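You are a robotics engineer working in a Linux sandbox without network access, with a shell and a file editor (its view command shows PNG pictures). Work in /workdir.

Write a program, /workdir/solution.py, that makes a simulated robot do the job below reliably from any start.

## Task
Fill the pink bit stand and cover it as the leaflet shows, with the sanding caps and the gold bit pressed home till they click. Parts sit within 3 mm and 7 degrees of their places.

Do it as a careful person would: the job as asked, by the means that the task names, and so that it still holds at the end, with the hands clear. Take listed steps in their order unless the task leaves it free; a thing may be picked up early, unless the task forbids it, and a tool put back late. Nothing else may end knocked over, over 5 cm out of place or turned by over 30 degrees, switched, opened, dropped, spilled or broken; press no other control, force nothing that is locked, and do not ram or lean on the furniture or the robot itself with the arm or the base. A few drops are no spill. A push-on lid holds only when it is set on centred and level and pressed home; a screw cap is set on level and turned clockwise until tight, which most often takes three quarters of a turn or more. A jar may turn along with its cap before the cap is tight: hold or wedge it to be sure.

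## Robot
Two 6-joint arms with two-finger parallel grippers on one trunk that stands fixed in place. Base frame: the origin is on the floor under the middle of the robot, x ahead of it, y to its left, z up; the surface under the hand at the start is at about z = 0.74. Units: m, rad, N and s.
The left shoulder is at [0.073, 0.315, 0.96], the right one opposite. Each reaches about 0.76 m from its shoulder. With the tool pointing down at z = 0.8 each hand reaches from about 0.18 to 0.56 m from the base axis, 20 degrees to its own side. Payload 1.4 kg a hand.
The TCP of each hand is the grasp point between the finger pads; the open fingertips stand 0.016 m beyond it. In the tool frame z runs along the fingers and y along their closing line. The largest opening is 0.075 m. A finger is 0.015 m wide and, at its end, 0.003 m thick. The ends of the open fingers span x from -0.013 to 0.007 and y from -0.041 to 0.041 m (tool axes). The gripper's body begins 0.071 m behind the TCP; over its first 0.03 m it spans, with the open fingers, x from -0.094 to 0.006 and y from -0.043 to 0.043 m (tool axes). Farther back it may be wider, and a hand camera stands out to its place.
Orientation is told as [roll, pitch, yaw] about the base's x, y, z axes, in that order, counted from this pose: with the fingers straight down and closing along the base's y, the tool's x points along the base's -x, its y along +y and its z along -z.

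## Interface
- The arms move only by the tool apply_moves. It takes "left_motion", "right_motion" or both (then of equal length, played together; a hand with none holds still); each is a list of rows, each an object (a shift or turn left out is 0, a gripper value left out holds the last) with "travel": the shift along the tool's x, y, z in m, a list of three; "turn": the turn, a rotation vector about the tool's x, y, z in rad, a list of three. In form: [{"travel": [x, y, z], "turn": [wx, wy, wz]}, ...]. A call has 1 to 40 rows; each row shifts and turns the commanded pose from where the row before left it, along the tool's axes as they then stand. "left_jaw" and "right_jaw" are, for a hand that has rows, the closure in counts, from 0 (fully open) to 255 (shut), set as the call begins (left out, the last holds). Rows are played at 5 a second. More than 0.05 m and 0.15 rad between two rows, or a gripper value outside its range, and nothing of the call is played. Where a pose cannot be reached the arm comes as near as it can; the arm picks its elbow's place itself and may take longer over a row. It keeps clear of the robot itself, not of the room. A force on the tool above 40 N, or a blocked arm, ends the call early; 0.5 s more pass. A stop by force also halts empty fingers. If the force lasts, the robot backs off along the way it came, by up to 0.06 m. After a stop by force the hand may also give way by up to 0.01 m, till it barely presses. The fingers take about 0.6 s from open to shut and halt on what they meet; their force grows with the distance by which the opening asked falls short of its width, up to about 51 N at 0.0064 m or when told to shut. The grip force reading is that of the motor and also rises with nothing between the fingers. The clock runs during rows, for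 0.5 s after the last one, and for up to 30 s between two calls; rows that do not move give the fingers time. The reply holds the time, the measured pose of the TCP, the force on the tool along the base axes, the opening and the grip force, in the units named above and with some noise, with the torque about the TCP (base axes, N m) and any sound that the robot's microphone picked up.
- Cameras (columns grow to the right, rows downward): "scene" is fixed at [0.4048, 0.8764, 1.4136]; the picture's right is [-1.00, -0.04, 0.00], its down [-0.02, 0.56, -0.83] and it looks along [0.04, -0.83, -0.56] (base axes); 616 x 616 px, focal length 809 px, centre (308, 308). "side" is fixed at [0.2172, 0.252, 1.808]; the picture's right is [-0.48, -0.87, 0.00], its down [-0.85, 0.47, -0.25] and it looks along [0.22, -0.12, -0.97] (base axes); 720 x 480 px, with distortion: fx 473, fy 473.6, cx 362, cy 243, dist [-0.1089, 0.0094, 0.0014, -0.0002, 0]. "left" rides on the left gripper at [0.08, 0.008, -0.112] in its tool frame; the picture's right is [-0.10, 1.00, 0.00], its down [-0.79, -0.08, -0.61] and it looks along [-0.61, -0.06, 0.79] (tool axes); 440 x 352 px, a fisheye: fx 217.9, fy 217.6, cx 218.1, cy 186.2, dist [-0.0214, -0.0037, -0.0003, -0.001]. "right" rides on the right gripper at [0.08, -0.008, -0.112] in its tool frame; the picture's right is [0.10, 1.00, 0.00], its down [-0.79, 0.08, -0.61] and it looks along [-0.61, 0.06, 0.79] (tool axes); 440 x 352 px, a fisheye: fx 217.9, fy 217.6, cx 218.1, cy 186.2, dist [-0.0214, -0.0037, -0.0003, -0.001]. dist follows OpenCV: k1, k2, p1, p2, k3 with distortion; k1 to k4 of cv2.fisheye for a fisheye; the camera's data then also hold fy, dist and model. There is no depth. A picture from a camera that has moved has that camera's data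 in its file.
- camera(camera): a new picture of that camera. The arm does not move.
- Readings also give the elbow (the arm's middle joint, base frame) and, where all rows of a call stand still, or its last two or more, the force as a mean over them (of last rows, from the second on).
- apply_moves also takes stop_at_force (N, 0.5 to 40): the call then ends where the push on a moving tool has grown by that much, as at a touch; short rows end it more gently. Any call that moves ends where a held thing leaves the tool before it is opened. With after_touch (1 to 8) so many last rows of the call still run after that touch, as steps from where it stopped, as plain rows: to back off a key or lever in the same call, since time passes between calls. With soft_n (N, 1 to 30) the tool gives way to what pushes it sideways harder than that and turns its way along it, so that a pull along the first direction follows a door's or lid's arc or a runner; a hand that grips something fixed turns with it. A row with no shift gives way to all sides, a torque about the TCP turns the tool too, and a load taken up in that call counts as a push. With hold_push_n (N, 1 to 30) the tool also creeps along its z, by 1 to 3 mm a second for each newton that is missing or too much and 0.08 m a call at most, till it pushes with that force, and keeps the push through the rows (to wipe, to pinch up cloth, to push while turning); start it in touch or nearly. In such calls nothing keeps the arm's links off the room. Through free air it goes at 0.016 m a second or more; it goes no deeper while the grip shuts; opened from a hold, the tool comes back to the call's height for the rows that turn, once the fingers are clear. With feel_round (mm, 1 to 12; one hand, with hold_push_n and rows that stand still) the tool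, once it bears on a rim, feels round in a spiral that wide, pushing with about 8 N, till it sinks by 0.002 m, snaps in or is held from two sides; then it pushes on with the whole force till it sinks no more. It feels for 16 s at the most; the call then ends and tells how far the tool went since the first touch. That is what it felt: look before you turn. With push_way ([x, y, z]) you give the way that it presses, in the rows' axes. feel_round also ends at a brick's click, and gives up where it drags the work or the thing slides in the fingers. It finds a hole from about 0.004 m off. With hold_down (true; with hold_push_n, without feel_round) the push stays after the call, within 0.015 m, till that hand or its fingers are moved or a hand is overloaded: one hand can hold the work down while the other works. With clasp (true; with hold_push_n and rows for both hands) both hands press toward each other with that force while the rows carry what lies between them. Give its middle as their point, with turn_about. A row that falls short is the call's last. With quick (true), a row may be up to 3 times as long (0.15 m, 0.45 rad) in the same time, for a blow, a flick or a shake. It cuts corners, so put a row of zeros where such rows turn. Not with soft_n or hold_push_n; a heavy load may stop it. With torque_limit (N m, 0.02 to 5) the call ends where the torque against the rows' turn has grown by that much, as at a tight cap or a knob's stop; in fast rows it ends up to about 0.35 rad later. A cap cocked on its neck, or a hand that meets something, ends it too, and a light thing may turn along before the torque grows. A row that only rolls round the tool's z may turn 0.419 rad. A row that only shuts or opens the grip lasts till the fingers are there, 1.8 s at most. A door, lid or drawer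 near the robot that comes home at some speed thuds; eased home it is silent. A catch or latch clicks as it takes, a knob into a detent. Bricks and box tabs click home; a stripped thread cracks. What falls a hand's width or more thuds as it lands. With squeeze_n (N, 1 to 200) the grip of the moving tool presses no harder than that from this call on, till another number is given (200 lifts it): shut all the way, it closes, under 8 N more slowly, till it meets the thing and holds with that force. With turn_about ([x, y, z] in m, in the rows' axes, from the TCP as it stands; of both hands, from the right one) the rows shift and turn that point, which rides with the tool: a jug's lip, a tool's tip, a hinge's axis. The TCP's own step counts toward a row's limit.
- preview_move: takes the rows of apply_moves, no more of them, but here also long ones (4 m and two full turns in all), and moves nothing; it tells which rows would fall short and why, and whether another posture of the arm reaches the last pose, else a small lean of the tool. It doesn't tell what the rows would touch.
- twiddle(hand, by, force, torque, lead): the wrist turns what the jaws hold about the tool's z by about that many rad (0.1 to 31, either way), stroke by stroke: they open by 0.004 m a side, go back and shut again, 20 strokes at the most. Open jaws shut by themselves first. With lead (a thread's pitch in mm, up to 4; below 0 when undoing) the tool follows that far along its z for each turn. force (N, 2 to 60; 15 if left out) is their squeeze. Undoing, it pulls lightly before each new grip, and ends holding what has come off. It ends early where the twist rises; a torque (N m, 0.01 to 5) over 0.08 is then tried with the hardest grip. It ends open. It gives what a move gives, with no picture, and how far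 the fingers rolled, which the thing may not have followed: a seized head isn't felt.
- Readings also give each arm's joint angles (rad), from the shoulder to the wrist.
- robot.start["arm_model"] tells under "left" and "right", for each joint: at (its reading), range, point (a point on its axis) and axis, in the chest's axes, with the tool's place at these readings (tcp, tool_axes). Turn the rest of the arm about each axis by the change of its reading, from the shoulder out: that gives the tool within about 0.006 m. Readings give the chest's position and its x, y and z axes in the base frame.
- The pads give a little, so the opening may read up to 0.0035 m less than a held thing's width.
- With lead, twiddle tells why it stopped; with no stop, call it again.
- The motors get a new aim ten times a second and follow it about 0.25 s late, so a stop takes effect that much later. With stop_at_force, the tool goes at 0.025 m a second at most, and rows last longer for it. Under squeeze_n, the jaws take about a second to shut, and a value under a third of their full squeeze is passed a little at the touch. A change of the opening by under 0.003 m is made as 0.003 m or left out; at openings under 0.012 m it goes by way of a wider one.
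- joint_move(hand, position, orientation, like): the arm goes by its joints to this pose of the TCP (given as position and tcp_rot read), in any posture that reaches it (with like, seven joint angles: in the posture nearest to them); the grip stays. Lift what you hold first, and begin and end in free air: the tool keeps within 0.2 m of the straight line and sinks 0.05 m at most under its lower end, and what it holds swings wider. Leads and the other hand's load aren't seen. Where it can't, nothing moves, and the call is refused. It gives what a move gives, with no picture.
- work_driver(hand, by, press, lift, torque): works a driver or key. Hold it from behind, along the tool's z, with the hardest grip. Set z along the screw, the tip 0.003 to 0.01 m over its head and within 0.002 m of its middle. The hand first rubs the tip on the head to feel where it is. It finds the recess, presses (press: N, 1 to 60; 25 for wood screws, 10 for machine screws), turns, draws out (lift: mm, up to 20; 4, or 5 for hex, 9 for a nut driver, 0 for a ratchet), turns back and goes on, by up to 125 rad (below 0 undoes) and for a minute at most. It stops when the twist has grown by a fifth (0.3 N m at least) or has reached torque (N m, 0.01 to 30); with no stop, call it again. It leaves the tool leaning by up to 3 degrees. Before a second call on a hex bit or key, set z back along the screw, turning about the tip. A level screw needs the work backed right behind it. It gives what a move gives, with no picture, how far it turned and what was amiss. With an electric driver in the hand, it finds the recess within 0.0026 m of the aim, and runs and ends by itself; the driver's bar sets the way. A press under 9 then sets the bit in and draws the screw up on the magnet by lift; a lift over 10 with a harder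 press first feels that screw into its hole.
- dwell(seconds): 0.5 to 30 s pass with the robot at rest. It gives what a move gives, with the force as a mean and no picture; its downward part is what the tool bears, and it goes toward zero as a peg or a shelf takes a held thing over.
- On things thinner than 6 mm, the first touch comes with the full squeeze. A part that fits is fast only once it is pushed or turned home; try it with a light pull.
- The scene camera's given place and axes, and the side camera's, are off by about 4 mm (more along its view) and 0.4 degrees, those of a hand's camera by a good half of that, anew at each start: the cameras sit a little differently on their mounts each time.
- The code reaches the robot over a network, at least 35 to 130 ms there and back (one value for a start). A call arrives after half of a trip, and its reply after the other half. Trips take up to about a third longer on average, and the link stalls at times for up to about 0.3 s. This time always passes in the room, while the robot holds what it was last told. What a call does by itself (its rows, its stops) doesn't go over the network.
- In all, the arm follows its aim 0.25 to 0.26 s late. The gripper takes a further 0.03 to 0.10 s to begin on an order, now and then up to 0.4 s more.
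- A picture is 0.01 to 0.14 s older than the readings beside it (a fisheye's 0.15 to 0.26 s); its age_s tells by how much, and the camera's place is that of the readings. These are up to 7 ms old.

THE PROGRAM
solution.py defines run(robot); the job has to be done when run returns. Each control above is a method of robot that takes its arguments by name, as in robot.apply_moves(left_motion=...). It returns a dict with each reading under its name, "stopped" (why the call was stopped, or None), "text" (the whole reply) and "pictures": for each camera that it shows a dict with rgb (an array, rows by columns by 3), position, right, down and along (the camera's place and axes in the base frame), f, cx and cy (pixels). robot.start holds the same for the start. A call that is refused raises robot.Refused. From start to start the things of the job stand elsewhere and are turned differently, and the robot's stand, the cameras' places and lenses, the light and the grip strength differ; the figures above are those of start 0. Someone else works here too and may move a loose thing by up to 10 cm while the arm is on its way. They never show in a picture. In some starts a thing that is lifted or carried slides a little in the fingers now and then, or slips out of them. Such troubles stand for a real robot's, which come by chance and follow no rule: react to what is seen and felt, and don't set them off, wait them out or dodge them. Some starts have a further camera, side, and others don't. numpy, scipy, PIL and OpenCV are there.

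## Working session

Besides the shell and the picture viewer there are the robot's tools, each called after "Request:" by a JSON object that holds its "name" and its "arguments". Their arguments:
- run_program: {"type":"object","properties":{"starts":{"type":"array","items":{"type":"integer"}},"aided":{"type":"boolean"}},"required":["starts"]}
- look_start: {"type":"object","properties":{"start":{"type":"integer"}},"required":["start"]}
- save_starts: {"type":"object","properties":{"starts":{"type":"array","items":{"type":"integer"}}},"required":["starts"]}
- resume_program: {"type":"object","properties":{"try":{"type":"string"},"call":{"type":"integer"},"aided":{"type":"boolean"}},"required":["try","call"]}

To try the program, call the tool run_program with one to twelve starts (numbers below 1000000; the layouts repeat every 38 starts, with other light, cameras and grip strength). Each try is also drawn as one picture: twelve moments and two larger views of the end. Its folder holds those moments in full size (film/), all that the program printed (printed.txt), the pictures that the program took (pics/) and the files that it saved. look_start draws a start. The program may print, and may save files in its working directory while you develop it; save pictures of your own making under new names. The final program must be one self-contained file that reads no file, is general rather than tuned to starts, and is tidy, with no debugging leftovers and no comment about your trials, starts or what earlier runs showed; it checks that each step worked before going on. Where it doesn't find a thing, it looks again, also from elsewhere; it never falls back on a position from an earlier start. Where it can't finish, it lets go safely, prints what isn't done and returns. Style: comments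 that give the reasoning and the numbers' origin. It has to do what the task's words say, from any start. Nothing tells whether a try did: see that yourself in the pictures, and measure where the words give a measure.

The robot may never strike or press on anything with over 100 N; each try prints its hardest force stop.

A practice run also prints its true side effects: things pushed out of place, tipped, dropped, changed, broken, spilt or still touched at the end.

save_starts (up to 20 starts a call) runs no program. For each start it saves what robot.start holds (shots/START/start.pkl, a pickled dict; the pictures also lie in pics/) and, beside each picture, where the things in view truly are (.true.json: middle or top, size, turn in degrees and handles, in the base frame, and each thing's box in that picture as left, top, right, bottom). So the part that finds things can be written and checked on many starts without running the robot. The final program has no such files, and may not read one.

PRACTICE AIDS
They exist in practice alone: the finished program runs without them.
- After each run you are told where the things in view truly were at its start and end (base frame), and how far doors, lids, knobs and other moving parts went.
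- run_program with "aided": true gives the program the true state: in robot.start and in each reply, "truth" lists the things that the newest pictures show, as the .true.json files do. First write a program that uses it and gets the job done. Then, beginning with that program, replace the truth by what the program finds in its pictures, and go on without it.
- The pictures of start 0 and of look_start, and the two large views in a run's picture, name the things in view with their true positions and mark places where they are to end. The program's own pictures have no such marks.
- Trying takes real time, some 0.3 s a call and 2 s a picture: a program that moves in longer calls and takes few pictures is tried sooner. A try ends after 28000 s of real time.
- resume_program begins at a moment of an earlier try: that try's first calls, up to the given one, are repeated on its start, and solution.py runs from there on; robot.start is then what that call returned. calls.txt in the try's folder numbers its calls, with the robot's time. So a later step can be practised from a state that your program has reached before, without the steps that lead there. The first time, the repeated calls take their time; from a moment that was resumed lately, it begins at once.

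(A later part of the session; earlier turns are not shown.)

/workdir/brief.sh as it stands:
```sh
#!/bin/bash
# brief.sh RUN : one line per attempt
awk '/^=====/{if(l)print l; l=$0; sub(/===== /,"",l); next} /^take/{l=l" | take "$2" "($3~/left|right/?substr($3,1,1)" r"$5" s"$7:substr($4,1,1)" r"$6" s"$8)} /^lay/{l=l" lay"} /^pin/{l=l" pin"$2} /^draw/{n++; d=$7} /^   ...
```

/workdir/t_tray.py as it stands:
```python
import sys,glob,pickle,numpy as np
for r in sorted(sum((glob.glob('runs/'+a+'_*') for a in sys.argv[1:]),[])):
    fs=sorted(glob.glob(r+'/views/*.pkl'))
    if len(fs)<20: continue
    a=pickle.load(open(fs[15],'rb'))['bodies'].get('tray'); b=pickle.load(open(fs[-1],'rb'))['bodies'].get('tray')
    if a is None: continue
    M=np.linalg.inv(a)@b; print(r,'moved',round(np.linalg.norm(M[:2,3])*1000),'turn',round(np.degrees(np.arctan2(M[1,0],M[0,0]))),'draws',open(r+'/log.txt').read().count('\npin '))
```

Request:
{"name": "run_program", "arguments": {"starts": [2011,1152,2012,2013,2014,2015,2016,2017,2018,2019,2020,2021], "aided": true}}

```text
start 2011: the program ran to its end; ended at 2416 s after 1434 calls; force stops 0; side effects: none; picture: runs/058_start2011/film.png
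truly, at the start (base frame, m): bit stand middle [0.476, 0.063, 0.765], turned -91.0 degrees; orange polisher middle [0.557, 0.292, 0.747], turned 116.0 degrees; blue polisher middle [0.513, 0.348, 0.769], turned 23.0 degrees; green polisher middle [0.578, 0.253, 0.746], turned 165.0 degrees; yellow polisher middle [0.551, 0.229, 0.748], turned 1.0 degrees; pink polisher middle [0.522, 0.242, 0.769], turned -90.0 degrees; white polisher middle [0.458, 0.338, 0.767], turned -90.0 degrees; small mandrel middle [0.522, 0.274, 0.765], turned -90.0 degrees; medium mandrel middle [0.458, 0.306, 0.767], turned -90.0 degrees; large mandrel middle [0.412, 0.367, 0.748], turned -93.0 degrees; purple brush bit middle [0.465, 0.364, 0.746], turned 93.0 degrees; red felt bit middle [0.458, 0.274, 0.766], turned -90.0 degrees; drill handpiece middle [0.579, -0.139, 0.799], turned -87.0 degrees; clear dust cover middle [0.468, -0.228, 0.783], turned -54.0 degrees; small sanding cap middle [0.566, 0.353, 0.745], turned 15.0 degrees; medium sanding cap middle [0.421, 0.299, 0.752], turned 80.0 degrees
truly, at the end (base frame, m): bit stand middle [0.476, 0.063, 0.765], turned -91.0 degrees; orange polisher middle [0.494, 0.163, 0.767], turned 93.0 degrees; blue polisher middle [0.493, 0.133, 0.77], turned 85.0 degrees; green polisher middle [0.493, 0.102, 0.767], turned 172.0 degrees; yellow polisher middle [0.493, 0.073, 0.767], turned 74.0 degrees; pink polisher middle [0.492, 0.043, 0.769], turned -167.0 degrees; white polisher middle [0.491, 0.012, 0.767], turned 168.0 degrees; small mandrel middle [0.461, 0.148, 0.766], turned -120.0 degrees; medium mandrel middle [0.46, 0.118, 0.768], turned -112.0 degrees; large mandrel middle [0.46, 0.088, 0.77], turned 144.0 degrees;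 purple brush bit middle [0.46, 0.059, 0.768], turned 103.0 degrees; red felt bit middle [0.459, 0.028, 0.767], turned -144.0 degrees; drill handpiece middle [0.474, -0.04, 0.803], turned -109.0 degrees; clear dust cover middle [0.476, 0.087, 0.787], turned -91.0 degrees; small sanding cap middle [0.46, 0.147, 0.782], turned 124.0 degrees; medium sanding cap middle [0.46, 0.118, 0.784], turned 125.0 degrees
Setback: the green cannot be put in as it is held
Setback: the left arm stopped: stopped in row 1 (left hand): the held thing left the tool; the commanded pose is now the measured one
Setback: the large cap cannot be put in as it is held
All is in its place.
t 2416 cpu 125 calls 1434 views 317

start 1152: the program ran to its end; ended at 2692 s after 1507 calls; force stops 0; side effects: none; picture: runs/058_start1152/film.png
truly, at the start (base frame, m): bit stand middle [0.474, 0.08, 0.765], turned 180.0 degrees; orange polisher middle [0.592, 0.215, 0.746], turned -74.0 degrees; blue polisher middle [0.633, 0.279, 0.746], turned 156.0 degrees; green polisher middle [0.499, 0.232, 0.766], turned -149.0 degrees; yellow polisher middle [0.54, 0.306, 0.767], turned -90.0 degrees; pink polisher middle [0.615, 0.244, 0.747], turned 103.0 degrees; white polisher middle [0.508, 0.338, 0.767], turned -90.0 degrees; small mandrel middle [0.572, 0.274, 0.765], turned -90.0 degrees; medium mandrel middle [0.513, 0.393, 0.746], turned -103.0 degrees; large mandrel middle [0.635, 0.321, 0.748], turned 17.0 degrees; purple brush bit middle [0.54, 0.274, 0.767], turned 68.0 degrees; red felt bit middle [0.508, 0.274, 0.766], turned -90.0 degrees; drill handpiece middle [0.637, -0.099, 0.799], turned -81.0 degrees; clear dust cover middle [0.515, -0.161, 0.783],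 turned 47.0 degrees; small sanding cap middle [0.472, 0.25, 0.753], turned -90.0 degrees; medium sanding cap middle [0.472, 0.33, 0.755], turned -90.0 degrees
truly, at the end (base frame, m): bit stand middle [0.474, 0.08, 0.765], turned 180.0 degrees; orange polisher middle [0.573, 0.063, 0.767], turned -105.0 degrees; blue polisher middle [0.544, 0.063, 0.769], turned 124.0 degrees; green polisher middle [0.513, 0.064, 0.767], turned 127.0 degrees; yellow polisher middle [0.484, 0.064, 0.767], turned 0.0 degrees; pink polisher middle [0.454, 0.064, 0.769], turned 95.0 degrees; white polisher middle [0.424, 0.064, 0.767], turned 157.0 degrees; small mandrel middle [0.559, 0.095, 0.766], turned 147.0 degrees; medium mandrel middle [0.529, 0.095, 0.767], turned 48.0 degrees; large mandrel middle [0.499, 0.095, 0.77], turned -106.0 degrees; purple brush bit middle [0.469, 0.095, 0.768], turned 97.0 degrees; red felt bit middle [0.439, 0.095, 0.767], turned -5.0 degrees; drill handpiece middle [0.371, 0.08, 0.803], turned -49.0 degrees; clear dust cover middle [0.499, 0.08, 0.787], turned 0.0 degrees; small sanding cap middle [0.559, 0.096, 0.782], turned 134.0 degrees; medium sanding cap middle [0.529, 0.095, 0.785], turned 94.0 degrees
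Setback: the fingers did not close on the pink
Setback: the small cap cannot be put in as it is held
All is in its place.
t 2692 cpu 126 calls 1507 views 356

start 2012: the program ran to its end; ended at 1896 s after 1050 calls; force stops 0; side effects: none; picture: runs/058_start2012/film.png
truly, at the start (base frame, m): bit stand middle [0.487, -0.136, 0.765], turned 154.0 degrees; orange polisher middle [0.49, 0.074, 0.767], turned -90.0 degrees; blue polisher middle [0.55, 0.135, 0.752], turned -7.0 degrees; green polisher middle [0.458, 0.042, 0.767], turned -90.0 degrees; yellow polisher middle [0.559, 0.041, 0.752], turned -119.0 degrees; pink polisher middle [0.543, 0.018, 0.747], turned 9.0 degrees; white polisher middle [0.42, 0.158, 0.747], turned -133.0 degrees; small mandrel middle [0.522, 0.074, 0.765], turned -90.0 degrees; medium mandrel middle [0.489, 0.168, 0.746], turned 84.0 degrees; large mandrel middle [0.49, 0.138, 0.77], turned -90.0 degrees; purple brush bit middle [0.553, 0.082, 0.752], turned 180.0 degrees; red felt bit middle [0.458, 0.074, 0.766], turned -90.0 degrees; drill handpiece middle [0.575, -0.335, 0.799], turned -90.0 degrees; clear dust cover middle [0.445, -0.419, 0.783], turned -150.0 degrees; small sanding cap middle [0.396, 0.056, 0.745], turned 76.0 degrees; medium sanding cap middle [0.422, 0.13, 0.755], turned -90.0 degrees
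truly, at the end (base frame, m): bit stand middle [0.487, -0.136, 0.765], turned 154.0 degrees; orange polisher middle [0.57, -0.193, 0.767], turned -118.0 degrees; blue polisher middle [0.543, -0.181, 0.77], turned 70.0 degrees; green polisher middle [0.516, -0.167, 0.767], turned -152.0 degrees; yellow polisher middle [0.489, -0.155, 0.767], turned -2.0 degrees; pink polisher middle [0.462, -0.141, 0.769], turned 138.0 degrees; white polisher middle [0.435, -0.128, 0.767], turned 9.0 degrees; medium mandrel middle [0.543, -0.145, 0.768], turned 89.0 degrees; large mandrel middle [0.516, -0.131, 0.77], turned -108.0 degrees; purple brush bit middle [0.489, -0.119, 0.767], turned 38.0 degrees; red felt bit middle [0.463, -0.105, 0.767], turned -95.0 degrees; drill handpiece middle [0.394, -0.091, 0.803], turned -31.0 degrees; clear dust cover middle [0.51, -0.146, 0.787], turned -26.0 degrees; small sanding cap middle [0.57, -0.159, 0.782], turned -124.0 degrees; medium sanding cap middle [0.542, -0.144, 0.784], turned -93.0 degrees; large sanding cap middle [0.516, -0.131, 0.786], turned -48.0 degrees
Setback: the fingers did not close on the blue
Setback: the pink cannot be put in as it is held
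All is in its place.
t 1896 cpu 117 calls 1050 views 266

start 2013: the program ran to its end; ended at 1773 s after 1040 calls; force stops 0; side effects: none; picture: runs/058_start2013/film.png
truly, at the start (base frame, m): bit stand middle [0.458, -0.016, 0.765], turned 22.0 degrees; orange polisher middle [0.547, 0.213, 0.752], turned 159.0 degrees; blue polisher middle [0.551, 0.184, 0.752], turned 159.0 degrees; green polisher middle [0.429, 0.121, 0.752], turned -118.0 degrees; yellow polisher middle [0.427, 0.223, 0.752], turned -177.0 degrees; pink polisher middle [0.522, 0.142, 0.769], turned -90.0 degrees; white polisher middle [0.458, 0.238, 0.767], turned -90.0 degrees; small mandrel middle [0.522, 0.174, 0.765], turned -90.0 degrees; medium mandrel middle [0.522, 0.262, 0.747], turned -93.0 degrees; large mandrel middle [0.411, 0.258, 0.754], turned 9.0 degrees; purple brush bit middle [0.536, 0.094, 0.746], turned -82.0 degrees; red felt bit middle [0.557, 0.249, 0.747], turned 67.0 degrees; drill handpiece middle [0.575, -0.235, 0.799], turned -90.0 degrees; clear dust cover middle [0.4, -0.326, 0.782], turned -31.0 degrees; small sanding cap middle [0.429, 0.158, 0.751], turned 105.0 degrees; medium sanding cap middle [0.566, 0.139, 0.748], turned -14.0 degrees
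truly, at the end (base frame, m): bit stand middle [0.458, -0.016, 0.765], turned 22.0 degrees; orange polisher middle [0.36, -0.038, 0.767], turned -2.0 degrees; blue polisher middle [0.387, -0.028, 0.77], turned -2.0 degrees; green polisher middle [0.415, -0.016, 0.767], turned -179.0 degrees; yellow polisher middle [0.443, -0.004, 0.767], turned 7.0 degrees; pink polisher middle [0.47, 0.006, 0.77], turned -83.0 degrees; white polisher middle [0.498, 0.019, 0.767], turned -128.0 degrees; small mandrel middle [0.386, -0.063, 0.766], turned -123.0 degrees; medium mandrel middle [0.414, -0.051, 0.768], turned 98.0 degrees; large mandrel middle [0.441, -0.039, 0.77], turned 128.0 degrees; purple brush bit middle [0.469, -0.028, 0.767], turned -92.0 degrees; red felt bit middle [0.497, -0.017, 0.767], turned 39.0 degrees; drill handpiece middle [0.553, 0.024, 0.803], turned -93.0 degrees; clear dust cover middle [0.435, -0.024, 0.787], turned 22.0 degrees; small sanding cap middle [0.387, -0.063, 0.782], turned 137.0 degrees; medium sanding cap middle [0.414, -0.05, 0.784], turned 99.0 degrees
All is in its place.
t 1773 cpu 97 calls 1040 views 255

start 2014: the program ran to its end; ended at 2817 s after 1465 calls; force stops 0; side effects: none; picture: runs/058_start2014/film.png
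truly, at the start (base frame, m): bit stand middle [0.443, 0.093, 0.765], turned -1.0 degrees; orange polisher middle [0.497, 0.296, 0.767], turned -113.0 degrees; blue polisher middle [0.522, 0.288, 0.769], turned -90.0 degrees; green polisher middle [0.561, 0.182, 0.746], turned 166.0 degrees; yellow polisher middle [0.426, 0.305, 0.747], turned -155.0 degrees; pink polisher middle [0.573, 0.301, 0.746], turned 165.0 degrees; white polisher middle [0.563, 0.233, 0.746], turned -2.0 degrees; small mandrel middle [0.522, 0.224, 0.765], turned -90.0 degrees; medium mandrel middle [0.383, 0.268, 0.746], turned -136.0 degrees; large mandrel middle [0.561, 0.27, 0.75], turned 101.0 degrees; purple brush bit middle [0.522, 0.256, 0.767], turned -90.0 degrees; red felt bit middle [0.458, 0.224, 0.766], turned -90.0 degrees; drill handpiece middle [0.576, -0.154, 0.799], turned -90.0 degrees; clear dust cover middle [0.517, -0.259, 0.783], turned -169.0 degrees; small sanding cap middle [0.422, 0.19, 0.751], turned 180.0 degrees; medium sanding cap middle [0.422, 0.28, 0.755], turned -90.0 degrees
truly, at the end (base frame, m): bit stand middle [0.443, 0.093, 0.765], turned -1.0 degrees; orange polisher middle [0.344, 0.111, 0.767], turned 174.0 degrees; blue polisher middle [0.374, 0.11, 0.769], turned -105.0 degrees; green polisher middle [0.404, 0.11, 0.767], turned 58.0 degrees; yellow polisher middle [0.434, 0.109, 0.767], turned 64.0 degrees; pink polisher middle [0.465, 0.109, 0.77], turned -122.0 degrees; white polisher middle [0.494, 0.108, 0.767], turned 113.0 degrees; small mandrel middle [0.358, 0.078, 0.766], turned 73.0 degrees; medium mandrel middle [0.388, 0.078, 0.767], turned 166.0 degrees; large mandrel middle [0.419, 0.078, 0.77], turned 106.0 degrees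; purple brush bit middle [0.449, 0.078, 0.768], turned -105.0 degrees; red felt bit middle [0.478, 0.077, 0.767], turned -62.0 degrees; drill handpiece middle [0.547, 0.091, 0.803], turned -99.0 degrees; clear dust cover middle [0.418, 0.094, 0.787], turned 179.0 degrees; small sanding cap middle [0.358, 0.078, 0.782], turned 40.0 degrees; medium sanding cap middle [0.387, 0.077, 0.784], turned -71.0 degrees
Setback: the pull does not free the orange
Setback: the orange has to be taken anew
Setback: the left arm stopped: stopped in row 27 (left hand): the held thing left the tool; the commanded pose is now the measured one
Setback: the orange has to be taken anew
Setback: the white is no longer where it was
All is in its place.
t 2817 cpu 182 calls 1465 views 400

start 2015: the program ran to its end; ended at 1951 s after 1204 calls; force stops 0; side effects: none; picture: runs/058_start2015/film.png
truly, at the start (base frame, m): bit stand middle [0.509, -0.175, 0.765], turned -2.0 degrees; orange polisher middle [0.573, -0.046, 0.746], turned -61.0 degrees; blue polisher middle [0.572, 0.138, 0.769], turned -90.0 degrees; green polisher middle [0.457, 0.187, 0.746], turned -56.0 degrees; yellow polisher middle [0.534, 0.165, 0.746], turned 88.0 degrees; pink polisher middle [0.572, 0.042, 0.769], turned -90.0 degrees; white polisher middle [0.608, 0.077, 0.747], turned 50.0 degrees; small mandrel middle [0.572, 0.074, 0.765], turned -90.0 degrees; medium mandrel middle [0.459, 0.063, 0.752], turned 109.0 degrees; large mandrel middle [0.467, 0.091, 0.754], turned 145.0 degrees; purple brush bit middle [0.502, 0.011, 0.746], turned 104.0 degrees; red felt bit middle [0.631, 0.133, 0.746], turned 34.0 degrees; drill handpiece middle [0.635, -0.307, 0.799],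 turned -85.0 degrees; clear dust cover middle [0.545, -0.413, 0.783], turned -106.0 degrees; small sanding cap middle [0.475, 0.01, 0.745], turned -59.0 degrees; medium sanding cap middle [0.472, 0.13, 0.755], turned -90.0 degrees
truly, at the end (base frame, m): bit stand middle [0.509, -0.175, 0.765], turned -2.0 degrees; orange polisher middle [0.41, -0.156, 0.767], turned 34.0 degrees; blue polisher middle [0.44, -0.157, 0.769], turned -97.0 degrees; green polisher middle [0.471, -0.158, 0.767], turned -55.0 degrees; yellow polisher middle [0.5, -0.158, 0.767], turned 29.0 degrees; pink polisher middle [0.53, -0.16, 0.77], turned -98.0 degrees; white polisher middle [0.56, -0.16, 0.767], turned -27.0 degrees; medium mandrel middle [0.455, -0.19, 0.768], turned 52.0 degrees; large mandrel middle [0.485, -0.191, 0.77], turned 56.0 degrees; purple brush bit middle [0.515, -0.191, 0.768], turned 33.0 degrees; red felt bit middle [0.545, -0.192, 0.767], turned -127.0 degrees; drill handpiece middle [0.612, -0.178, 0.803], turned -67.0 degrees; clear dust cover middle [0.485, -0.174, 0.787], turned -2.0 degrees; small sanding cap middle [0.425, -0.189, 0.782], turned -92.0 degrees; medium sanding cap middle [0.455, -0.19, 0.784], turned -37.0 degrees; large sanding cap middle [0.485, -0.191, 0.786], turned -87.0 degrees
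Setback: the left arm stopped: stopped in row 11 (left hand): the held thing left the tool; the commanded pose is now the measured one
All is in its place.
t 1951 cpu 98 calls 1204 views 276

start 2016: the program ran to its end; ended at 2004 s after 1221 calls; force stops 0; side effects: none; picture: runs/058_start2016/film.png
truly, at the start (base frame, m): bit stand middle [0.461, -0.027, 0.765], turned -139.0 degrees; orange polisher middle [0.56, 0.188, 0.747], turned 136.0 degrees; blue polisher middle [0.522, 0.238, 0.769], turned -90.0 degrees; green polisher middle [0.494, 0.178, 0.768], turned 108.0 degrees; yellow polisher middle [0.49, 0.206, 0.767], turned -90.0 degrees; pink polisher middle [0.522, 0.142, 0.769], turned -90.0 degrees; white polisher middle [0.458, 0.238, 0.767], turned -90.0 degrees; small mandrel middle [0.522, 0.174, 0.765], turned -90.0 degrees; medium mandrel middle [0.426, 0.262, 0.754], turned 81.0 degrees; large mandrel middle [0.591, 0.167, 0.748], turned -137.0 degrees; purple brush bit middle [0.522, 0.206, 0.767], turned -90.0 degrees; red felt bit middle [0.562, 0.227, 0.746], turned 175.0 degrees; drill handpiece middle [0.579, -0.226, 0.799], turned -87.0 degrees; clear dust cover middle [0.431, -0.344, 0.782], turned 61.0 degrees; small sanding cap middle [0.422, 0.15, 0.753], turned -90.0 degrees; medium sanding cap middle [0.617, 0.186, 0.746], turned 58.0 degrees
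truly, at the end (base frame, m): bit stand middle [0.461, -0.027, 0.765], turned -139.0 degrees; orange polisher middle [0.547, 0.026, 0.767], turned 46.0 degrees; blue polisher middle [0.524, 0.006, 0.77], turned -170.0 degrees; green polisher middle [0.502, -0.013, 0.767], turned 46.0 degrees; yellow polisher middle [0.479, -0.032, 0.767], turned -101.0 degrees; pink polisher middle [0.456, -0.052, 0.769], turned -87.0 degrees; white polisher middle [0.434, -0.072, 0.767], turned -147.0 degrees; small mandrel middle [0.514, 0.041, 0.766], turned -124.0 degrees; medium mandrel middle [0.492, 0.022, 0.768], turned -140.0 degrees; large mandrel middle [0.47, 0.001, 0.77], turned 35.0 degrees; purple brush bit middle [0.447, -0.018, 0.768], turned -142.0 degrees; red felt bit middle [0.423, -0.038, 0.767], turned 86.0 degrees; drill handpiece middle [0.383, -0.094, 0.803], turned -66.0 degrees; clear dust cover middle [0.48, -0.011, 0.787], turned 41.0 degrees; small sanding cap middle [0.514, 0.041, 0.782], turned -135.0 degrees; medium sanding cap middle [0.492, 0.022, 0.784], turned 105.0 degrees
All is in its place.
t 2004 cpu 89 calls 1221 views 280

start 2017: the program ran to its end; ended at 3163 s after 1585 calls; force stops 3, the hardest at 44 N; side effects: none; picture: runs/058_start2017/film.png
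truly, at the start (base frame, m): bit stand middle [0.462, -0.069, 0.765], turned 18.0 degrees; orange polisher middle [0.468, 0.25, 0.766], turned 67.0 degrees; blue polisher middle [0.522, 0.238, 0.769], turned -90.0 degrees; green polisher middle [0.458, 0.142, 0.767], turned -90.0 degrees; yellow polisher middle [0.537, 0.114, 0.746], turned -94.0 degrees; pink polisher middle [0.522, 0.142, 0.769], turned -90.0 degrees; white polisher middle [0.546, 0.217, 0.752], turned 170.0 degrees; small mandrel middle [0.522, 0.174, 0.765], turned -90.0 degrees; medium mandrel middle [0.458, 0.206, 0.767], turned -90.0 degrees; large mandrel middle [0.378, 0.11, 0.748], turned 22.0 degrees; purple brush bit middle [0.449, 0.305, 0.746], turned -98.0 degrees; red felt bit middle [0.458, 0.174, 0.766], turned -90.0 degrees; drill handpiece middle [0.581, -0.23, 0.799], turned -86.0 degrees; clear dust cover middle [0.452, -0.259, 0.783], turned -151.0 degrees; small sanding cap middle [0.546, 0.176, 0.751], turned 45.0 degrees; medium sanding cap middle [0.422, 0.23, 0.755], turned -90.0 degrees
truly, at the end (base frame, m): bit stand middle [0.462, -0.069, 0.765], turned 18.0 degrees; orange polisher middle [0.363, -0.086, 0.767], turned 176.0 degrees; blue polisher middle [0.391, -0.076, 0.769], turned -114.0 degrees; green polisher middle [0.42, -0.066, 0.767], turned -34.0 degrees; yellow polisher middle [0.448, -0.057, 0.767], turned 14.0 degrees; pink polisher middle [0.477, -0.047, 0.769], turned -57.0 degrees; white polisher middle [0.505, -0.038, 0.767], turned -106.0 degrees; small mandrel middle [0.387, -0.112, 0.766], turned -48.0 degrees; medium mandrel middle [0.416, -0.101, 0.768], turned -96.0 degrees; large mandrel middle [0.444, -0.092, 0.77], turned 64.0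 degrees; purple brush bit middle [0.473, -0.082, 0.767], turned 13.0 degrees; red felt bit middle [0.501, -0.073, 0.766], turned -174.0 degrees; drill handpiece middle [0.56, -0.036, 0.803], turned -38.0 degrees; clear dust cover middle [0.44, -0.077, 0.787], turned -161.0 degrees; small sanding cap middle [0.388, -0.112, 0.782], turned 53.0 degrees; medium sanding cap middle [0.415, -0.1, 0.784], turned -158.0 degrees
Setback: the left arm stopped: stopped in row 12 (left hand): the held thing left the tool; the commanded pose is now the measured one
Setback: the orange has to be taken anew
Setback: the fingers did not close on the orange
Setback: how the orange is held is not to be seen
Setback: the left arm stopped: stopped in row 1 (left hand): the force on the tool passed its limit at 42 N (the readings are from after the stop); the commanded pose is now the measured one
Setback: the left arm stopped: stopped in row 1 (left hand): the force on the tool passed its limit at 43 N (the readings are from after the stop); the commanded pose is now the measured one
Setback: the left arm stopped: stopped in row 1 (left hand): the force on the tool passed its limit at 44 N (the readings are from after the stop); the commanded pose is now the measured one
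Setback: the fingers did not close on the large cap
Setback: the large cap cannot be put in as it is held
All is in its place.
t 3163 cpu 168 calls 1585 views 399

start 2018: the program ran to its end; ended at 1885 s after 1166 calls; force stops 0; side effects: none; picture: runs/058_start2018/film.png
truly, at the start (base frame, m): bit stand middle [0.479, -0.096, 0.765], turned -162.0 degrees; orange polisher middle [0.49, 0.124, 0.767], turned -90.0 degrees; blue polisher middle [0.564, 0.193, 0.747], turned 79.0 degrees; green polisher middle [0.392, 0.054, 0.746], turned -82.0 degrees; yellow polisher middle [0.49, 0.156, 0.767], turned -90.0 degrees; pink polisher middle [0.579, 0.077, 0.746], turned 135.0 degrees; white polisher middle [0.569, 0.126, 0.746], turned -175.0 degrees; small mandrel middle [0.522, 0.124, 0.765], turned -90.0 degrees; medium mandrel middle [0.538, 0.203, 0.767], turned 27.0 degrees; large mandrel middle [0.49, 0.188, 0.77], turned -90.0 degrees; purple brush bit middle [0.422, 0.073, 0.752], turned 168.0 degrees; red felt bit middle [0.407, 0.027, 0.746], turned -76.0 degrees; drill handpiece middle [0.575, -0.285, 0.799], turned -90.0 degrees; clear dust cover middle [0.402, -0.349, 0.781], turned 102.0 degrees; small sanding cap middle [0.593, 0.155, 0.745], turned -14.0 degrees; medium sanding cap middle [0.422, 0.18, 0.755], turned -90.0 degrees
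truly, at the end (base frame, m): bit stand middle [0.479, -0.096, 0.765], turned -162.0 degrees; orange polisher middle [0.578, -0.081, 0.767], turned -115.0 degrees; blue polisher middle [0.55, -0.09, 0.769], turned 63.0 degrees; green polisher middle [0.521, -0.099, 0.767], turned -146.0 degrees; yellow polisher middle [0.492, -0.108, 0.767], turned -56.0 degrees; pink polisher middle [0.464, -0.117, 0.769], turned -87.0 degrees; white polisher middle [0.436, -0.127, 0.767], turned -139.0 degrees; small mandrel middle [0.555, -0.055, 0.765], turned -93.0 degrees; medium mandrel middle [0.526, -0.064, 0.768], turned 64.0 degrees; large mandrel middle [0.498, -0.073, 0.77], turned -98.0 degrees; purple brush bit middle [0.469, -0.083, 0.768], turned 33.0 degrees; red felt bit middle [0.439, -0.091, 0.766], turned 41.0 degrees; drill handpiece middle [0.38, -0.127, 0.803], turned -60.0 degrees; clear dust cover middle [0.503, -0.088, 0.787], turned -162.0 degrees; small sanding cap middle [0.556, -0.056, 0.782], turned 17.0 degrees; medium sanding cap middle [0.527, -0.065, 0.784], turned -138.0 degrees
All is in its place.
t 1885 cpu 92 calls 1166 views 253

start 2019: the program ran to its end; ended at 2180 s after 1257 calls; force stops 0; side effects: none; picture: runs/058_start2019/film.png
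truly, at the start (base frame, m): bit stand middle [0.48, -0.067, 0.765], turned 172.0 degrees; orange polisher middle [0.436, 0.275, 0.746], turned -111.0 degrees; blue polisher middle [0.449, 0.117, 0.746], turned 63.0 degrees; green polisher middle [0.557, 0.134, 0.752], turned -159.0 degrees; yellow polisher middle [0.557, 0.177, 0.747], turned 60.0 degrees; pink polisher middle [0.522, 0.142, 0.769], turned -90.0 degrees; white polisher middle [0.458, 0.238, 0.767], turned -90.0 degrees; small mandrel middle [0.522, 0.174, 0.765], turned -90.0 degrees; medium mandrel middle [0.458, 0.206, 0.767], turned -90.0 degrees; large mandrel middle [0.578, 0.249, 0.748], turned -177.0 degrees; purple brush bit middle [0.499, 0.197, 0.767], turned 27.0 degrees; red felt bit middle [0.405, 0.129, 0.747], turned -38.0 degrees; drill handpiece middle [0.569, -0.23, 0.799], turned -76.0 degrees; clear dust cover middle [0.464, -0.332, 0.782], turned 96.0 degrees; small sanding cap middle [0.479, 0.114, 0.745], turned -118.0 degrees; medium sanding cap middle [0.422, 0.23, 0.755], turned -90.0 degrees
truly, at the end (base frame, m): bit stand middle [0.48, -0.067, 0.765], turned 172.0 degrees; orange polisher middle [0.575, -0.097, 0.767], turned 35.0 degrees; blue polisher middle [0.546, -0.093, 0.769], turned 99.0 degrees; green polisher middle [0.516, -0.089, 0.767], turned 66.0 degrees; yellow polisher middle [0.487, -0.085, 0.767], turned 27.0 degrees; pink polisher middle [0.457, -0.08, 0.769], turned -153.0 degrees; white polisher middle [0.427, -0.076, 0.767], turned -141.0 degrees; small mandrel middle [0.566, -0.064, 0.765], turned -76.0 degrees; medium mandrel middle [0.536, -0.06, 0.767], turned -120.0 degrees; large mandrel middle [0.506, -0.055, 0.77], turned -143.0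 degrees; purple brush bit middle [0.476, -0.05, 0.768], turned 142.0 degrees; red felt bit middle [0.447, -0.046, 0.767], turned 57.0 degrees; drill handpiece middle [0.377, -0.053, 0.803], turned -6.0 degrees; clear dust cover middle [0.504, -0.071, 0.787], turned 171.0 degrees; small sanding cap middle [0.567, -0.065, 0.782], turned 174.0 degrees; medium sanding cap middle [0.537, -0.061, 0.784], turned -115.0 degrees
All is in its place.
t 2180 cpu 104 calls 1257 views 295

start 2020: the program ran to its end; ended at 2321 s after 1196 calls; force stops 0; side effects: none; picture: runs/058_start2020/film.png
truly, at the start (base frame, m): bit stand middle [0.464, -0.038, 0.765], turned 70.0 degrees; orange polisher middle [0.427, 0.264, 0.752], turned 8.0 degrees; blue polisher middle [0.522, 0.238, 0.769], turned -90.0 degrees; green polisher middle [0.487, 0.172, 0.767], turned -73.0 degrees; yellow polisher middle [0.485, 0.222, 0.768], turned -153.0 degrees; pink polisher middle [0.429, 0.123, 0.752], turned -152.0 degrees; white polisher middle [0.557, 0.142, 0.747], turned 118.0 degrees; small mandrel middle [0.522, 0.174, 0.765], turned -90.0 degrees; medium mandrel middle [0.584, 0.181, 0.746], turned 145.0 degrees; large mandrel middle [0.568, 0.244, 0.748], turned 166.0 degrees; purple brush bit middle [0.522, 0.206, 0.767], turned -90.0 degrees; red felt bit middle [0.458, 0.174, 0.766], turned -90.0 degrees; drill handpiece middle [0.576, -0.237, 0.799], turned -86.0 degrees; clear dust cover middle [0.427, -0.341, 0.782], turned 20.0 degrees; small sanding cap middle [0.422, 0.15, 0.753], turned -90.0 degrees; medium sanding cap middle [0.422, 0.23, 0.755], turned -90.0 degrees
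truly, at the end (base frame, m): bit stand middle [0.464, -0.038, 0.765], turned 70.0 degrees; orange polisher middle [0.416, -0.126, 0.767], turned 65.0 degrees; blue polisher middle [0.426, -0.097, 0.77], turned -76.0 degrees; green polisher middle [0.437, -0.069, 0.767], turned 76.0 degrees; yellow polisher middle [0.446, -0.041, 0.767], turned -165.0 degrees; pink polisher middle [0.456, -0.013, 0.769], turned 65.0 degrees; white polisher middle [0.466, 0.015, 0.767], turned 65.0 degrees; medium mandrel middle [0.462, -0.095, 0.768], turned -177.0 degrees; large mandrel middle [0.471, -0.066, 0.77], turned 145.0 degrees; purple brush bit middle [0.482, -0.038, 0.768], turned -117.0 degrees; red felt bit middle [0.491, -0.01, 0.767], turned -112.0 degrees; drill handpiece middle [0.499, 0.06, 0.803], turned -53.0 degrees; clear dust cover middle [0.456, -0.061, 0.787], turned 70.0 degrees; small sanding cap middle [0.452, -0.124, 0.782], turned -158.0 degrees; medium sanding cap middle [0.462, -0.096, 0.784], turned -117.0 degrees; large sanding cap middle [0.471, -0.066, 0.786], turned -151.0 degrees
All is in its place.
t 2321 cpu 109 calls 1196 views 309

start 2021: the program ran to its end; ended at 1806 s after 1118 calls; force stops 0; side effects: none; picture: runs/058_start2021/film.png
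truly, at the start (base frame, m): bit stand middle [0.485, -0.009, 0.765], turned 150.0 degrees; orange polisher middle [0.54, 0.224, 0.767], turned -90.0 degrees; blue polisher middle [0.617, 0.259, 0.746], turned -11.0 degrees; green polisher middle [0.508, 0.192, 0.767], turned -90.0 degrees; yellow polisher middle [0.544, 0.154, 0.746], turned -69.0 degrees; pink polisher middle [0.572, 0.192, 0.769], turned -90.0 degrees; white polisher middle [0.517, 0.314, 0.746], turned 84.0 degrees; small mandrel middle [0.572, 0.224, 0.765], turned -90.0 degrees; medium mandrel middle [0.605, 0.132, 0.746], turned 21.0 degrees; large mandrel middle [0.558, 0.327, 0.748], turned 75.0 degrees; purple brush bit middle [0.628, 0.202, 0.746], turned 169.0 degrees; red felt bit middle [0.571, 0.257, 0.766], turned 23.0 degrees; drill handpiece middle [0.624, -0.189, 0.799], turned -82.0 degrees; clear dust cover middle [0.551, -0.259, 0.783], turned -82.0 degrees; small sanding cap middle [0.445, 0.31, 0.745], turned 51.0 degrees; medium sanding cap middle [0.472, 0.28, 0.755], turned -90.0 degrees
truly, at the end (base frame, m): bit stand middle [0.485, -0.009, 0.765], turned 150.0 degrees; orange polisher middle [0.563, -0.073, 0.767], turned -134.0 degrees; blue polisher middle [0.537, -0.058, 0.769], turned -15.0 degrees; green polisher middle [0.511, -0.043, 0.767], turned -102.0 degrees; yellow polisher middle [0.484, -0.028, 0.767], turned 5.0 degrees; pink polisher middle [0.459, -0.013, 0.769], turned -119.0 degrees; white polisher middle [0.433, 0.002, 0.767], turned 125.0 degrees; small mandrel middle [0.566, -0.039, 0.765], turned -68.0 degrees; medium mandrel middle [0.54, -0.023, 0.768], turned 26.0 degrees; large mandrel middle [0.514, -0.007, 0.77], turned -15.0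 degrees; purple brush bit middle [0.489, 0.007, 0.768], turned -106.0 degrees; red felt bit middle [0.463, 0.023, 0.767], turned -4.0 degrees; drill handpiece middle [0.396, 0.043, 0.803], turned -53.0 degrees; clear dust cover middle [0.506, -0.022, 0.787], turned -30.0 degrees; small sanding cap middle [0.566, -0.039, 0.782], turned -154.0 degrees; medium sanding cap middle [0.541, -0.024, 0.784], turned -124.0 degrees
All is in its place.
t 1806 cpu 94 calls 1118 views 258
```

```bash
cd /workdir; grep "joint_move\|aim off" runs/058_start*/log.txt | cut -c1-200; grep -B12 -A25 "limit at 42" runs/058_start2017/log.txt | cut -c1-200 | head -80; python t_tray.py 058
```

```text
runs/058_start2011/log.txt:   joint_move left [-0.1  0.4  0. ] [0. 0. 0. 0. 0. 0. 0.]
runs/058_start2011/log.txt:   joint_move right [0.1 0.  0. ] [0. 0. 0. 0. 0. 0. 0.]
runs/058_start2014/log.txt:   joint_move left [-0.1 -0.4  0. ] [ 0.1  0.   0.   0.1  0.  -0.1  0. ]
runs/058_start2014/log.txt:   joint_move right [ 0.5 -0.2  0.2] [-0.1  0.1  0.  -0.3  0.4  0.2 -0.1]
runs/058_start2015/log.txt:   joint_move left [0. 0. 0.] [0. 0. 0. 0. 0. 0. 0.]
runs/058_start2015/log.txt:   joint_move right [-0.1  0.   0. ] [0. 0. 0. 0. 0. 0. 0.]
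runs/058_start2017/log.txt:   joint_move left [-0.2  0.3 -0.2] [ 0.   0.   0.   0.1  0.  -0.1 -0.1]
runs/058_start2017/log.txt:   joint_move right [0.  0.9 1.1] [ 0.1  0.   0.   0.  -0.1  0.1  0.1]
runs/058_start2017/log.txt:   joint_move left [-0.1  0.   0.9] [-0.1  0.   0.   0.   0.1 -0.1  0. ]
runs/058_start2017/log.txt:   joint_move right [0.2 0.1 0.1] [0.1 0.  0.  0.  0.  0.  0. ]
runs/058_start2017/log.txt:   joint_move left [-0.1 -0.1  0.8] [-0.1 -0.1  0.   0.   0.2 -0.1  0. ]
runs/058_start2017/log.txt:   joint_move right [0.  0.1 0. ] [ 0.   0.   0.   0.   0.  -0.1  0. ]
runs/058_start2017/log.txt:   joint_move left [ 0.3 -0.4  0.7] [ 0.  -0.1  0.   0.   0.2 -0.2  0. ]
runs/058_start2017/log.txt:   joint_move right [ 0.   0.  -0.1] [-0.1  0.   0.   0.   0.1 -0.1 -0.1]
  [v151 look l  call 464]
   tray share 0.68
draw t 1270 ahead -0.5 drawn 40.3 F [-1.0, -0.2, 0.0] pin 10.0 op 9.7 tilt 0.98 true [0.477, 0.281, 0.804] 19 ref [0.541, 0.225, 0.765]
  [v152 gauge r  call 473]
  gauge orange 0.2 foot shift [-18.8  -0.    4. ] swing -33
  [v153 gauge r  call 477]
  gauge orange 0.0 foot shift [14.1  0.  -7. ] swing 42
  [v154 gauge r  call 481]
  gauge orange 0.06 foot shift [ 4.   0.  -3.3] swing 30
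!!!!! SETBACK how the orange is held is not to be seen
lay orange left risk 0.15 slant 3 w 12.0 open 18 z [0.3, -0.52, -0.8] foot [ 1.7  0.  37.8] h [14.2]
  [v155 look l  call 483]
   << 490 ['stopped in row 1 (left hand): the force on the tool passed its limit at 42 N (the readings are from after the stop); the commanded pose is now the measured one'] stopped in row 1 (left han
   joint_move left [-0.1  0.   0.9] [-0.1  0.   0.   0.   0.1 -0.1  0. ]
   joint_move right [0.2 0.1 0.1] [0.1 0.  0.  0.  0.  0.  0. ]
!!!!! SETBACK the left arm stopped: stopped in row 1 (left hand): the force on the tool passed its limit at 42 N (the readings are from after the stop); the commanded pose is now the measured one
lay orange left risk 0.15 slant 3 w 12.0 open 18 z [0.3, -0.52, -0.8] foot [ 1.7  0.  37.8] h [14.2]
  [v156 look l  call 495]
   << 502 ['stopped in row 1 (left hand): the force on the tool passed its limit at 43 N (the readings are from after the stop); the commanded pose is now the measured one'] stopped in row 1 (left han
   joint_move left [-0.1 -0.1  0.8] [-0.1 -0.1  0.   0.   0.2 -0.1  0. ]
   joint_move right [0.  0.1 0. ] [ 0.   0.   0.   0.   0.  -0.1  0. ]
!!!!! SETBACK the left arm stopped: stopped in row 1 (left hand): the force on the tool passed its limit at 43 N (the readings are from after the stop); the commanded pose is now the measured one
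lay orange left risk 0.15 slant 3 w 12.0 open 18 z [0.3, -0.52, -0.8] foot [ 1.7  0.  37.8] h [14.2]
  [v157 look l  call 507]
   << 514 ['stopped in row 1 (left hand): the force on the tool passed its limit at 44 N (the readings are from after the stop); the commanded pose is now the measured one'] stopped in row 1 (left han
   joint_move left [ 0.3 -0.4  0.7] [ 0.  -0.1  0.   0.   0.2 -0.2  0. ]
   joint_move right [ 0.   0.  -0.1] [-0.1  0.   0.   0.   0.1 -0.1 -0.1]
!!!!! SETBACK the left arm stopped: stopped in row 1 (left hand): the force on the tool passed its limit at 44 N (the readings are from after the stop); the commanded pose is now the measured one
===== orange 4 t 1365.3
  [v158 look l t call 521]
  [v159 look l ts call 523]
  [v160 look l ts call 525]
  [v161 look l t call 527]
  [v162 look l t call 529]
  [v163 look l t call 531]
  fit pink m0.64 [554, 186, 782] [0.0, 0.0, 1.0] err [ 1.5 -1.2 -1. ] tilt 2
  fit red m0.65 [487, 215, 778] [0.0, 0.0, 1.0] err [1.7 0.6 0. ] tilt 4
  fit small cap m0.45 [565, 113, 748] [-0.87, 0.18, 0.46] err [0.1 0.9 2.6] tilt 90
lost medium cap
  fit large cap m0.60 [466, 199, 758] [0.0, 0.0, 1.0] 
  fit small mandrel m0.58 [551, 218, 779] [0.0, 0.0, 1.0] err [ 1.7 -0.7  0. ] tilt 4
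runs/058_start1152 moved 20 turn -6 draws 2
runs/058_start2011 moved 9 turn 1 draws 1
runs/058_start2012 moved 10 turn 4 draws 0
runs/058_start2013 moved 1 turn -1 draws 0
runs/058_start2014 moved 26 turn 8 draws 3
runs/058_start2015 moved 4 turn -1 draws 0
runs/058_start2016 moved 2 turn 0 draws 1
runs/058_start2017 moved 20 turn -3 draws 4
runs/058_start2018 moved 1 turn 1 draws 0
runs/058_start2019 moved 6 turn -2 draws 1
runs/058_start2020 moved 8 turn 4 draws 2
runs/058_start2021 moved 0 turn 0 draws 0
```

```bash
cd /workdir; ./brief.sh 058_start2017; echo; ./brief.sh 058_start2014 | head -12; grep -B4 "cannot be put in" runs/058_start*/log.txt | cut -c1-170
```

```text
orange 1 t 85.5 | take orange l r0.01 s0 pin0.14 SLIP draw17:32.0 !left arm stopped: stopped in row 12 (left ha !orange has to be taken anew
blue 1 t 307.8 | take blue l r0.01 s-4 pin0.12 draw18:41.6 p p p seat
orange 2 t 637.8 | take orange l r0.02 s9 pin0.15 !fingers did not close on the orange
green 1 t 707.9 | take green l r0.01 s15 p seat
orange 3 t 835.5 | take orange l r0.04 s3 pin0.14 draw45:40.3 !how the orange is held is not to be seen lay !left arm stopped: stopped in row 1 (left han lay !left arm stopped: stopped in row 1 (left han lay !left arm stopped: stopped in row 1 (left han
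orange 4 t 1365.3 | take orange l r0.01 s145 lay
orange 5 t 1476.0 | take orange l r0.06 s54 p p p p seat
pink 1 t 1573.5 | take pink l r0.02 s20 p p p p seat
yellow 1 t 1666.8 | take yellow l r0.04 s-83 lay
yellow 2 t 1717.7 | take yellow l r0.06 s56 p seat
white 1 t 1791.1 | take white l r0.13 s60 p p p p p p p p p seat
small mandrel 1 t 1919.2 | take small l r0.02 s15 p seat
medium mandrel 1 t 1995.5 | take medium l r0.01 s20 p seat
large mandrel 1 t 2066.1 | take large l r0.07 s56 p p seat
medium cap 1 t 2145.1 | take large r r0.07 s54 !fingers did not close on the large cap
medium cap 2 t 2190.0 | take large l r0.10 s55 lay
small cap 1 t 2249.5 | take small l r0.06 s-76 lay
small cap 2 t 2297.5 | take small l r0.12 s53 p p seat CLICK seat
large cap 1 t 2400.9 | take large l r0.05 s53 !large cap cannot be put in as it is held lay
large cap 2 t 2464.5 | take large l r0.05 s53 p seat CLICK seat
medium cap 3 t 2551.4 | take medium l r0.07 s29 p seat CLICK seat
red 1 t 2681.4 | take red l r0.02 s30 p seat
purple 1 t 2748.1 | take purple l r0.17 s-87 lay
purple 2 t 2797.9 | take purple l r0.07 s53 p seat
cover 1 t 2863.7
handpiece 1 t 2956.2 | take handpiece r r0.01 s30 p
gold 1 t 3037.8 | take gold l r0.03 s40 p CLICK seat

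orange 1 t 79.6 | take orange l r0.01 s6 pin0.12 draw17:25.0 !pull does not free the orange !orange has to be taken anew
blue 1 t 295.0 | take blue l r0.01 s7 p seat
orange 2 t 409.0 | take orange l r0.03 s14 pin0.14 SLIP draw8:7.0 !left arm stopped: stopped in row 27 (left ha !orange has to be taken anew
green 1 t 542.7 | take green l r0.09 s-87 lay
green 2 t 634.7 | take green l r0.07 s56 p seat
orange 3 t 701.0 | take orange l r0.07 s18 pin0.16 draw46:40.3 p seat
yellow 1 t 1191.0 | take yellow l r0.10 s55 p seat
pink 1 t 1294.8 | take pink l r0.17 s-64 lay
pink 2 t 1335.1 | take pink l r0.07 s55 p seat
white 1 t 1400.3 | take white l r0.10 s-83 lay
white 2 t 1508.8 | take white r r0.07 s53 !white is no longer where it was
white 3 t 1539.2 | take white r r0.13 s60 p seat
runs/058_start1152/log.txt-width 9.0 planned 9.6
runs/058_start1152/log.txt-  [v216 gauge r  call 949]
runs/058_start1152/log.txt-  gauge small cap 0.69 foot shift [-10.9   0.   -7.5] swing -182
runs/058_start1152/log.txt-goal risk 63.27 slant -128
runs/058_start1152/log.txt:!!!!! SETBACK the small cap cannot be put in as it is held
--
runs/058_start2011/log.txt-width 10.7 planned 12.0
runs/058_start2011/log.txt-  [v81 gauge r  call 276]
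runs/058_start2011/log.txt-  gauge green 0.88 foot shift [-0.3  0.   1.7] swing 3
runs/058_start2011/log.txt-goal risk 1.11 slant 62
runs/058_start2011/log.txt:!!!!! SETBACK the green cannot be put in as it is held
--
runs/058_start2011/log.txt-width 15.0 planned 15.6
runs/058_start2011/log.txt-  [v225 gauge r  call 1026]
runs/058_start2011/log.txt-  gauge large cap 0.86 foot shift [-19.5  -0.  -12.3] swing -180
runs/058_start2011/log.txt-goal risk 57.03 slant -126
runs/058_start2011/log.txt:!!!!! SETBACK the large cap cannot be put in as it is held
--
runs/058_start2012/log.txt-width 10.9 planned 12.0
runs/058_start2012/log.txt-  [v90 gauge l  call 334]
runs/058_start2012/log.txt-  gauge pink 0.84 foot shift [0.3 0.  0.1] swing 5
runs/058_start2012/log.txt-goal risk 2.17 slant 64
runs/058_start2012/log.txt:!!!!! SETBACK the pink cannot be put in as it is held
--
runs/058_start2017/log.txt-width 15.2 planned 15.6
runs/058_start2017/log.txt-  [v292 gauge r  call 1160]
runs/058_start2017/log.txt-  gauge large cap 0.65 foot shift [-19.   0. -14.] swing -181
runs/058_start2017/log.txt-goal risk 57.1 slant -127
runs/058_start2017/log.txt:!!!!! SETBACK the large cap cannot be put in as it is held
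```

```bash
cd /workdir; cat lv.py | head -30; python lv.py 058_start2017 4 148 150 151 152 153 154 155 157; grep -v "tray share\|^  \[v" runs/058_start2017/log.txt | awk '/===== orange 3/,/===== orange 4/' | grep -v press | cut -c1-170 | awk 'NR<14||NR%3==0'
```

```text
"""load dev views: python lv.py RUN cols ids... [cover]"""
import sys,pickle,glob; sys.path.insert(0,'/workdir/src')
from k_job import *
from sv import show,sheet,crop
np.set_printoptions(precision=1,suppress=True,linewidth=170)
def load(run,k):
    d=pickle.load(open(f'/workdir/runs/{run}/views/{k:03d}.pkl','rb')); v=View.__new__(View); v.__dict__.update(d)
    v.raw=cv2.imdecode(d['raw'],-1); v.free=cv2.imdecode(d['free'],-1); v.rgb=v.raw.astype(np.float32)*v.gain.astype(np.float32); return v
def dots(im,uv,c=(0,255,0),s=1):
    for p in uv: cv2.circle(im,tuple(int(round(x*s+(s-1)/2)) for x in p),0,c,-1)
if __name__=='__main__':
    ims=[]; ov=[a for a in sys.argv[3:] if a in LANDMARKS]
    for k in [int(a) for a in sys.argv[3:] if a.isdigit()]:
        v=load(sys.argv[1],k); im=show(v,False)
        for n in ov:
            if n in v.bodies and v.tag!='gauge': L=v.seen_from(v.bodies[n]); dots(im,L.project(LANDMARKS[n][0](L.eye).point))
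        cv2.putText(im,f'{k} {v.tag} '+''.join(m[0] for m in v.marks),(5,340),0,0.6,(0,255,255),2); ims.append(im)
    sheet(ims,int(sys.argv[2]))
===== orange 3 t 835.5
  fit orange m0.68 [474, 266, 776] [0.27, 0.34, 0.9] err [2.5 1.9 0.5] tilt 32
options [(np.float64(0.04), 'orange', True)]
take orange left risk 0.04 slant 3 w 12.0 open 36 z [-0.23, -0.32, -0.92] foot [ 1.7  0.  37.8] h [21.4]
pin 0.14 [ 25.6 -43.8  -8.1] [ 0.3  0.8 -0.6]
recheck 0.57 1.0 [-0.  -0.4  0. ] ['tray']
miss [ 0.2  0.  -0.1] push 1.0
  shut 6 11.7 4.9 [-1.3, -2.7, -3.0] t 889.0
  shut 200 10.1 51.7 [5.3, 0.9, 2.0] t 890.7
width 10.1 planned 12.0
draw t 891 ahead 0.0 drawn 0.0 F [5.3, 0.9, 2.0] pin 9.8 op 10.1 tilt 0.6 true [0.469, 0.274, 0.764] 32 ref [0.528, 0.204, 0.766]
draw t 899 ahead 0.4 drawn -0.4 F [-0.2, -0.8, -0.5] pin 10.1 op 9.7 tilt 0.7 true [0.47, 0.276, 0.764] 31 ref [0.528, 0.206, 0.765]
draw t 908 ahead 0.3 drawn -0.4 F [-0.4, 0.3, 0.1] pin 10.3 op 9.7 tilt 0.68 true [0.47, 0.276, 0.764] 31 ref [0.529, 0.206, 0.765]
draw t 925 ahead 1.3 drawn -0.7 F [0.5, 0.4, -0.3] pin 9.7 op 9.7 tilt 1.01 true [0.471, 0.276, 0.765] 30 ref [0.529, 0.205, 0.766]
draw t 951 ahead 1.1 drawn 0.5 F [0.2, 0.5, -1.3] pin 10.2 op 9.7 tilt 0.62 true [0.472, 0.277, 0.766] 30 ref [0.53, 0.205, 0.766]
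draw t 977 ahead 0.7 drawn 2.2 F [4.3, 0.3, -5.3] pin 9.5 op 9.7 tilt 0.39 true [0.473, 0.278, 0.767] 29 ref [0.53, 0.205, 0.766]
draw t 1003 ahead 1.2 drawn 4.5 F [-2.1, -1.2, -5.6] pin 8.9 op 9.7 tilt 0.83 true [0.472, 0.277, 0.77] 29 ref [0.531, 0.206, 0.765]
draw t 1028 ahead 1.7 drawn 6.1 F [-0.7, -3.1, -11.7] pin 9.1 op 10.1 tilt 0.98 true [0.471, 0.281, 0.772] 27 ref [0.534, 0.215, 0.765]
draw t 1054 ahead 1.9 drawn 9.3 F [0.5, 0.8, -5.4] pin 10.1 op 9.4 tilt 1.25 true [0.473, 0.286, 0.774] 18 ref [0.541, 0.225, 0.765]
draw t 1080 ahead 1.7 drawn 14.0 F [-0.1, 0.6, -1.6] pin 10.0 op 9.7 tilt 1.35 true [0.474, 0.286, 0.779] 18 ref [0.541, 0.225, 0.765]
draw t 1106 ahead 1.5 drawn 18.8 F [1.7, -0.8, -0.4] pin 9.2 op 9.7 tilt 1.54 true [0.475, 0.282, 0.784] 19 ref [0.541, 0.225, 0.765]
draw t 1132 ahead 0.6 drawn 23.1 F [0.1, -0.1, -0.7] pin 10.1 op 9.7 tilt 1.17 true [0.476, 0.282, 0.787] 19 ref [0.541, 0.225, 0.765]
draw t 1158 ahead 0.6 drawn 26.1 F [3.2, 0.3, -0.4] pin 9.9 op 9.7 tilt 1.06 true [0.476, 0.281, 0.79] 19 ref [0.541, 0.225, 0.765]
draw t 1184 ahead 0.8 drawn 28.7 F [2.8, 0.2, -1.1] pin 9.1 op 9.7 tilt 1.36 true [0.475, 0.281, 0.793] 19 ref [0.541, 0.225, 0.765]
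draw t 1210 ahead 0.8 drawn 32.0 F [2.5, 0.5, -0.3] pin 10.2 op 9.7 tilt 1.22 true [0.476, 0.281, 0.796] 19 ref [0.541, 0.225, 0.765]
draw t 1235 ahead 1.2 drawn 34.2 F [2.4, 0.5, -0.8] pin 10.1 op 9.7 tilt 1.57 true [0.476, 0.281, 0.799] 19 ref [0.541, 0.225, 0.765]
draw t 1261 ahead 0.8 drawn 37.5 F [3.6, 0.1, -0.4] pin 9.5 op 9.7 tilt 1.37 true [0.475, 0.281, 0.802] 19 ref [0.541, 0.225, 0.765]
  gauge orange 0.0 foot shift [14.1  0.  -7. ] swing 42
lay orange left risk 0.15 slant 3 w 12.0 open 18 z [0.3, -0.52, -0.8] foot [ 1.7  0.  37.8] h [14.2]
   joint_move right [0.2 0.1 0.1] [0.1 0.  0.  0.  0.  0.  0. ]
   << 502 ['stopped in row 1 (left hand): the force on the tool passed its limit at 43 N (the readings are from after the stop); the commanded pose is now the measured on
!!!!! SETBACK the left arm stopped: stopped in row 1 (left hand): the force on the tool passed its limit at 43 N (the readings are from after the stop); the commanded pos
   joint_move left [ 0.3 -0.4  0.7] [ 0.  -0.1  0.   0.   0.2 -0.2  0. ]
===== orange 4 t 1365.3
```

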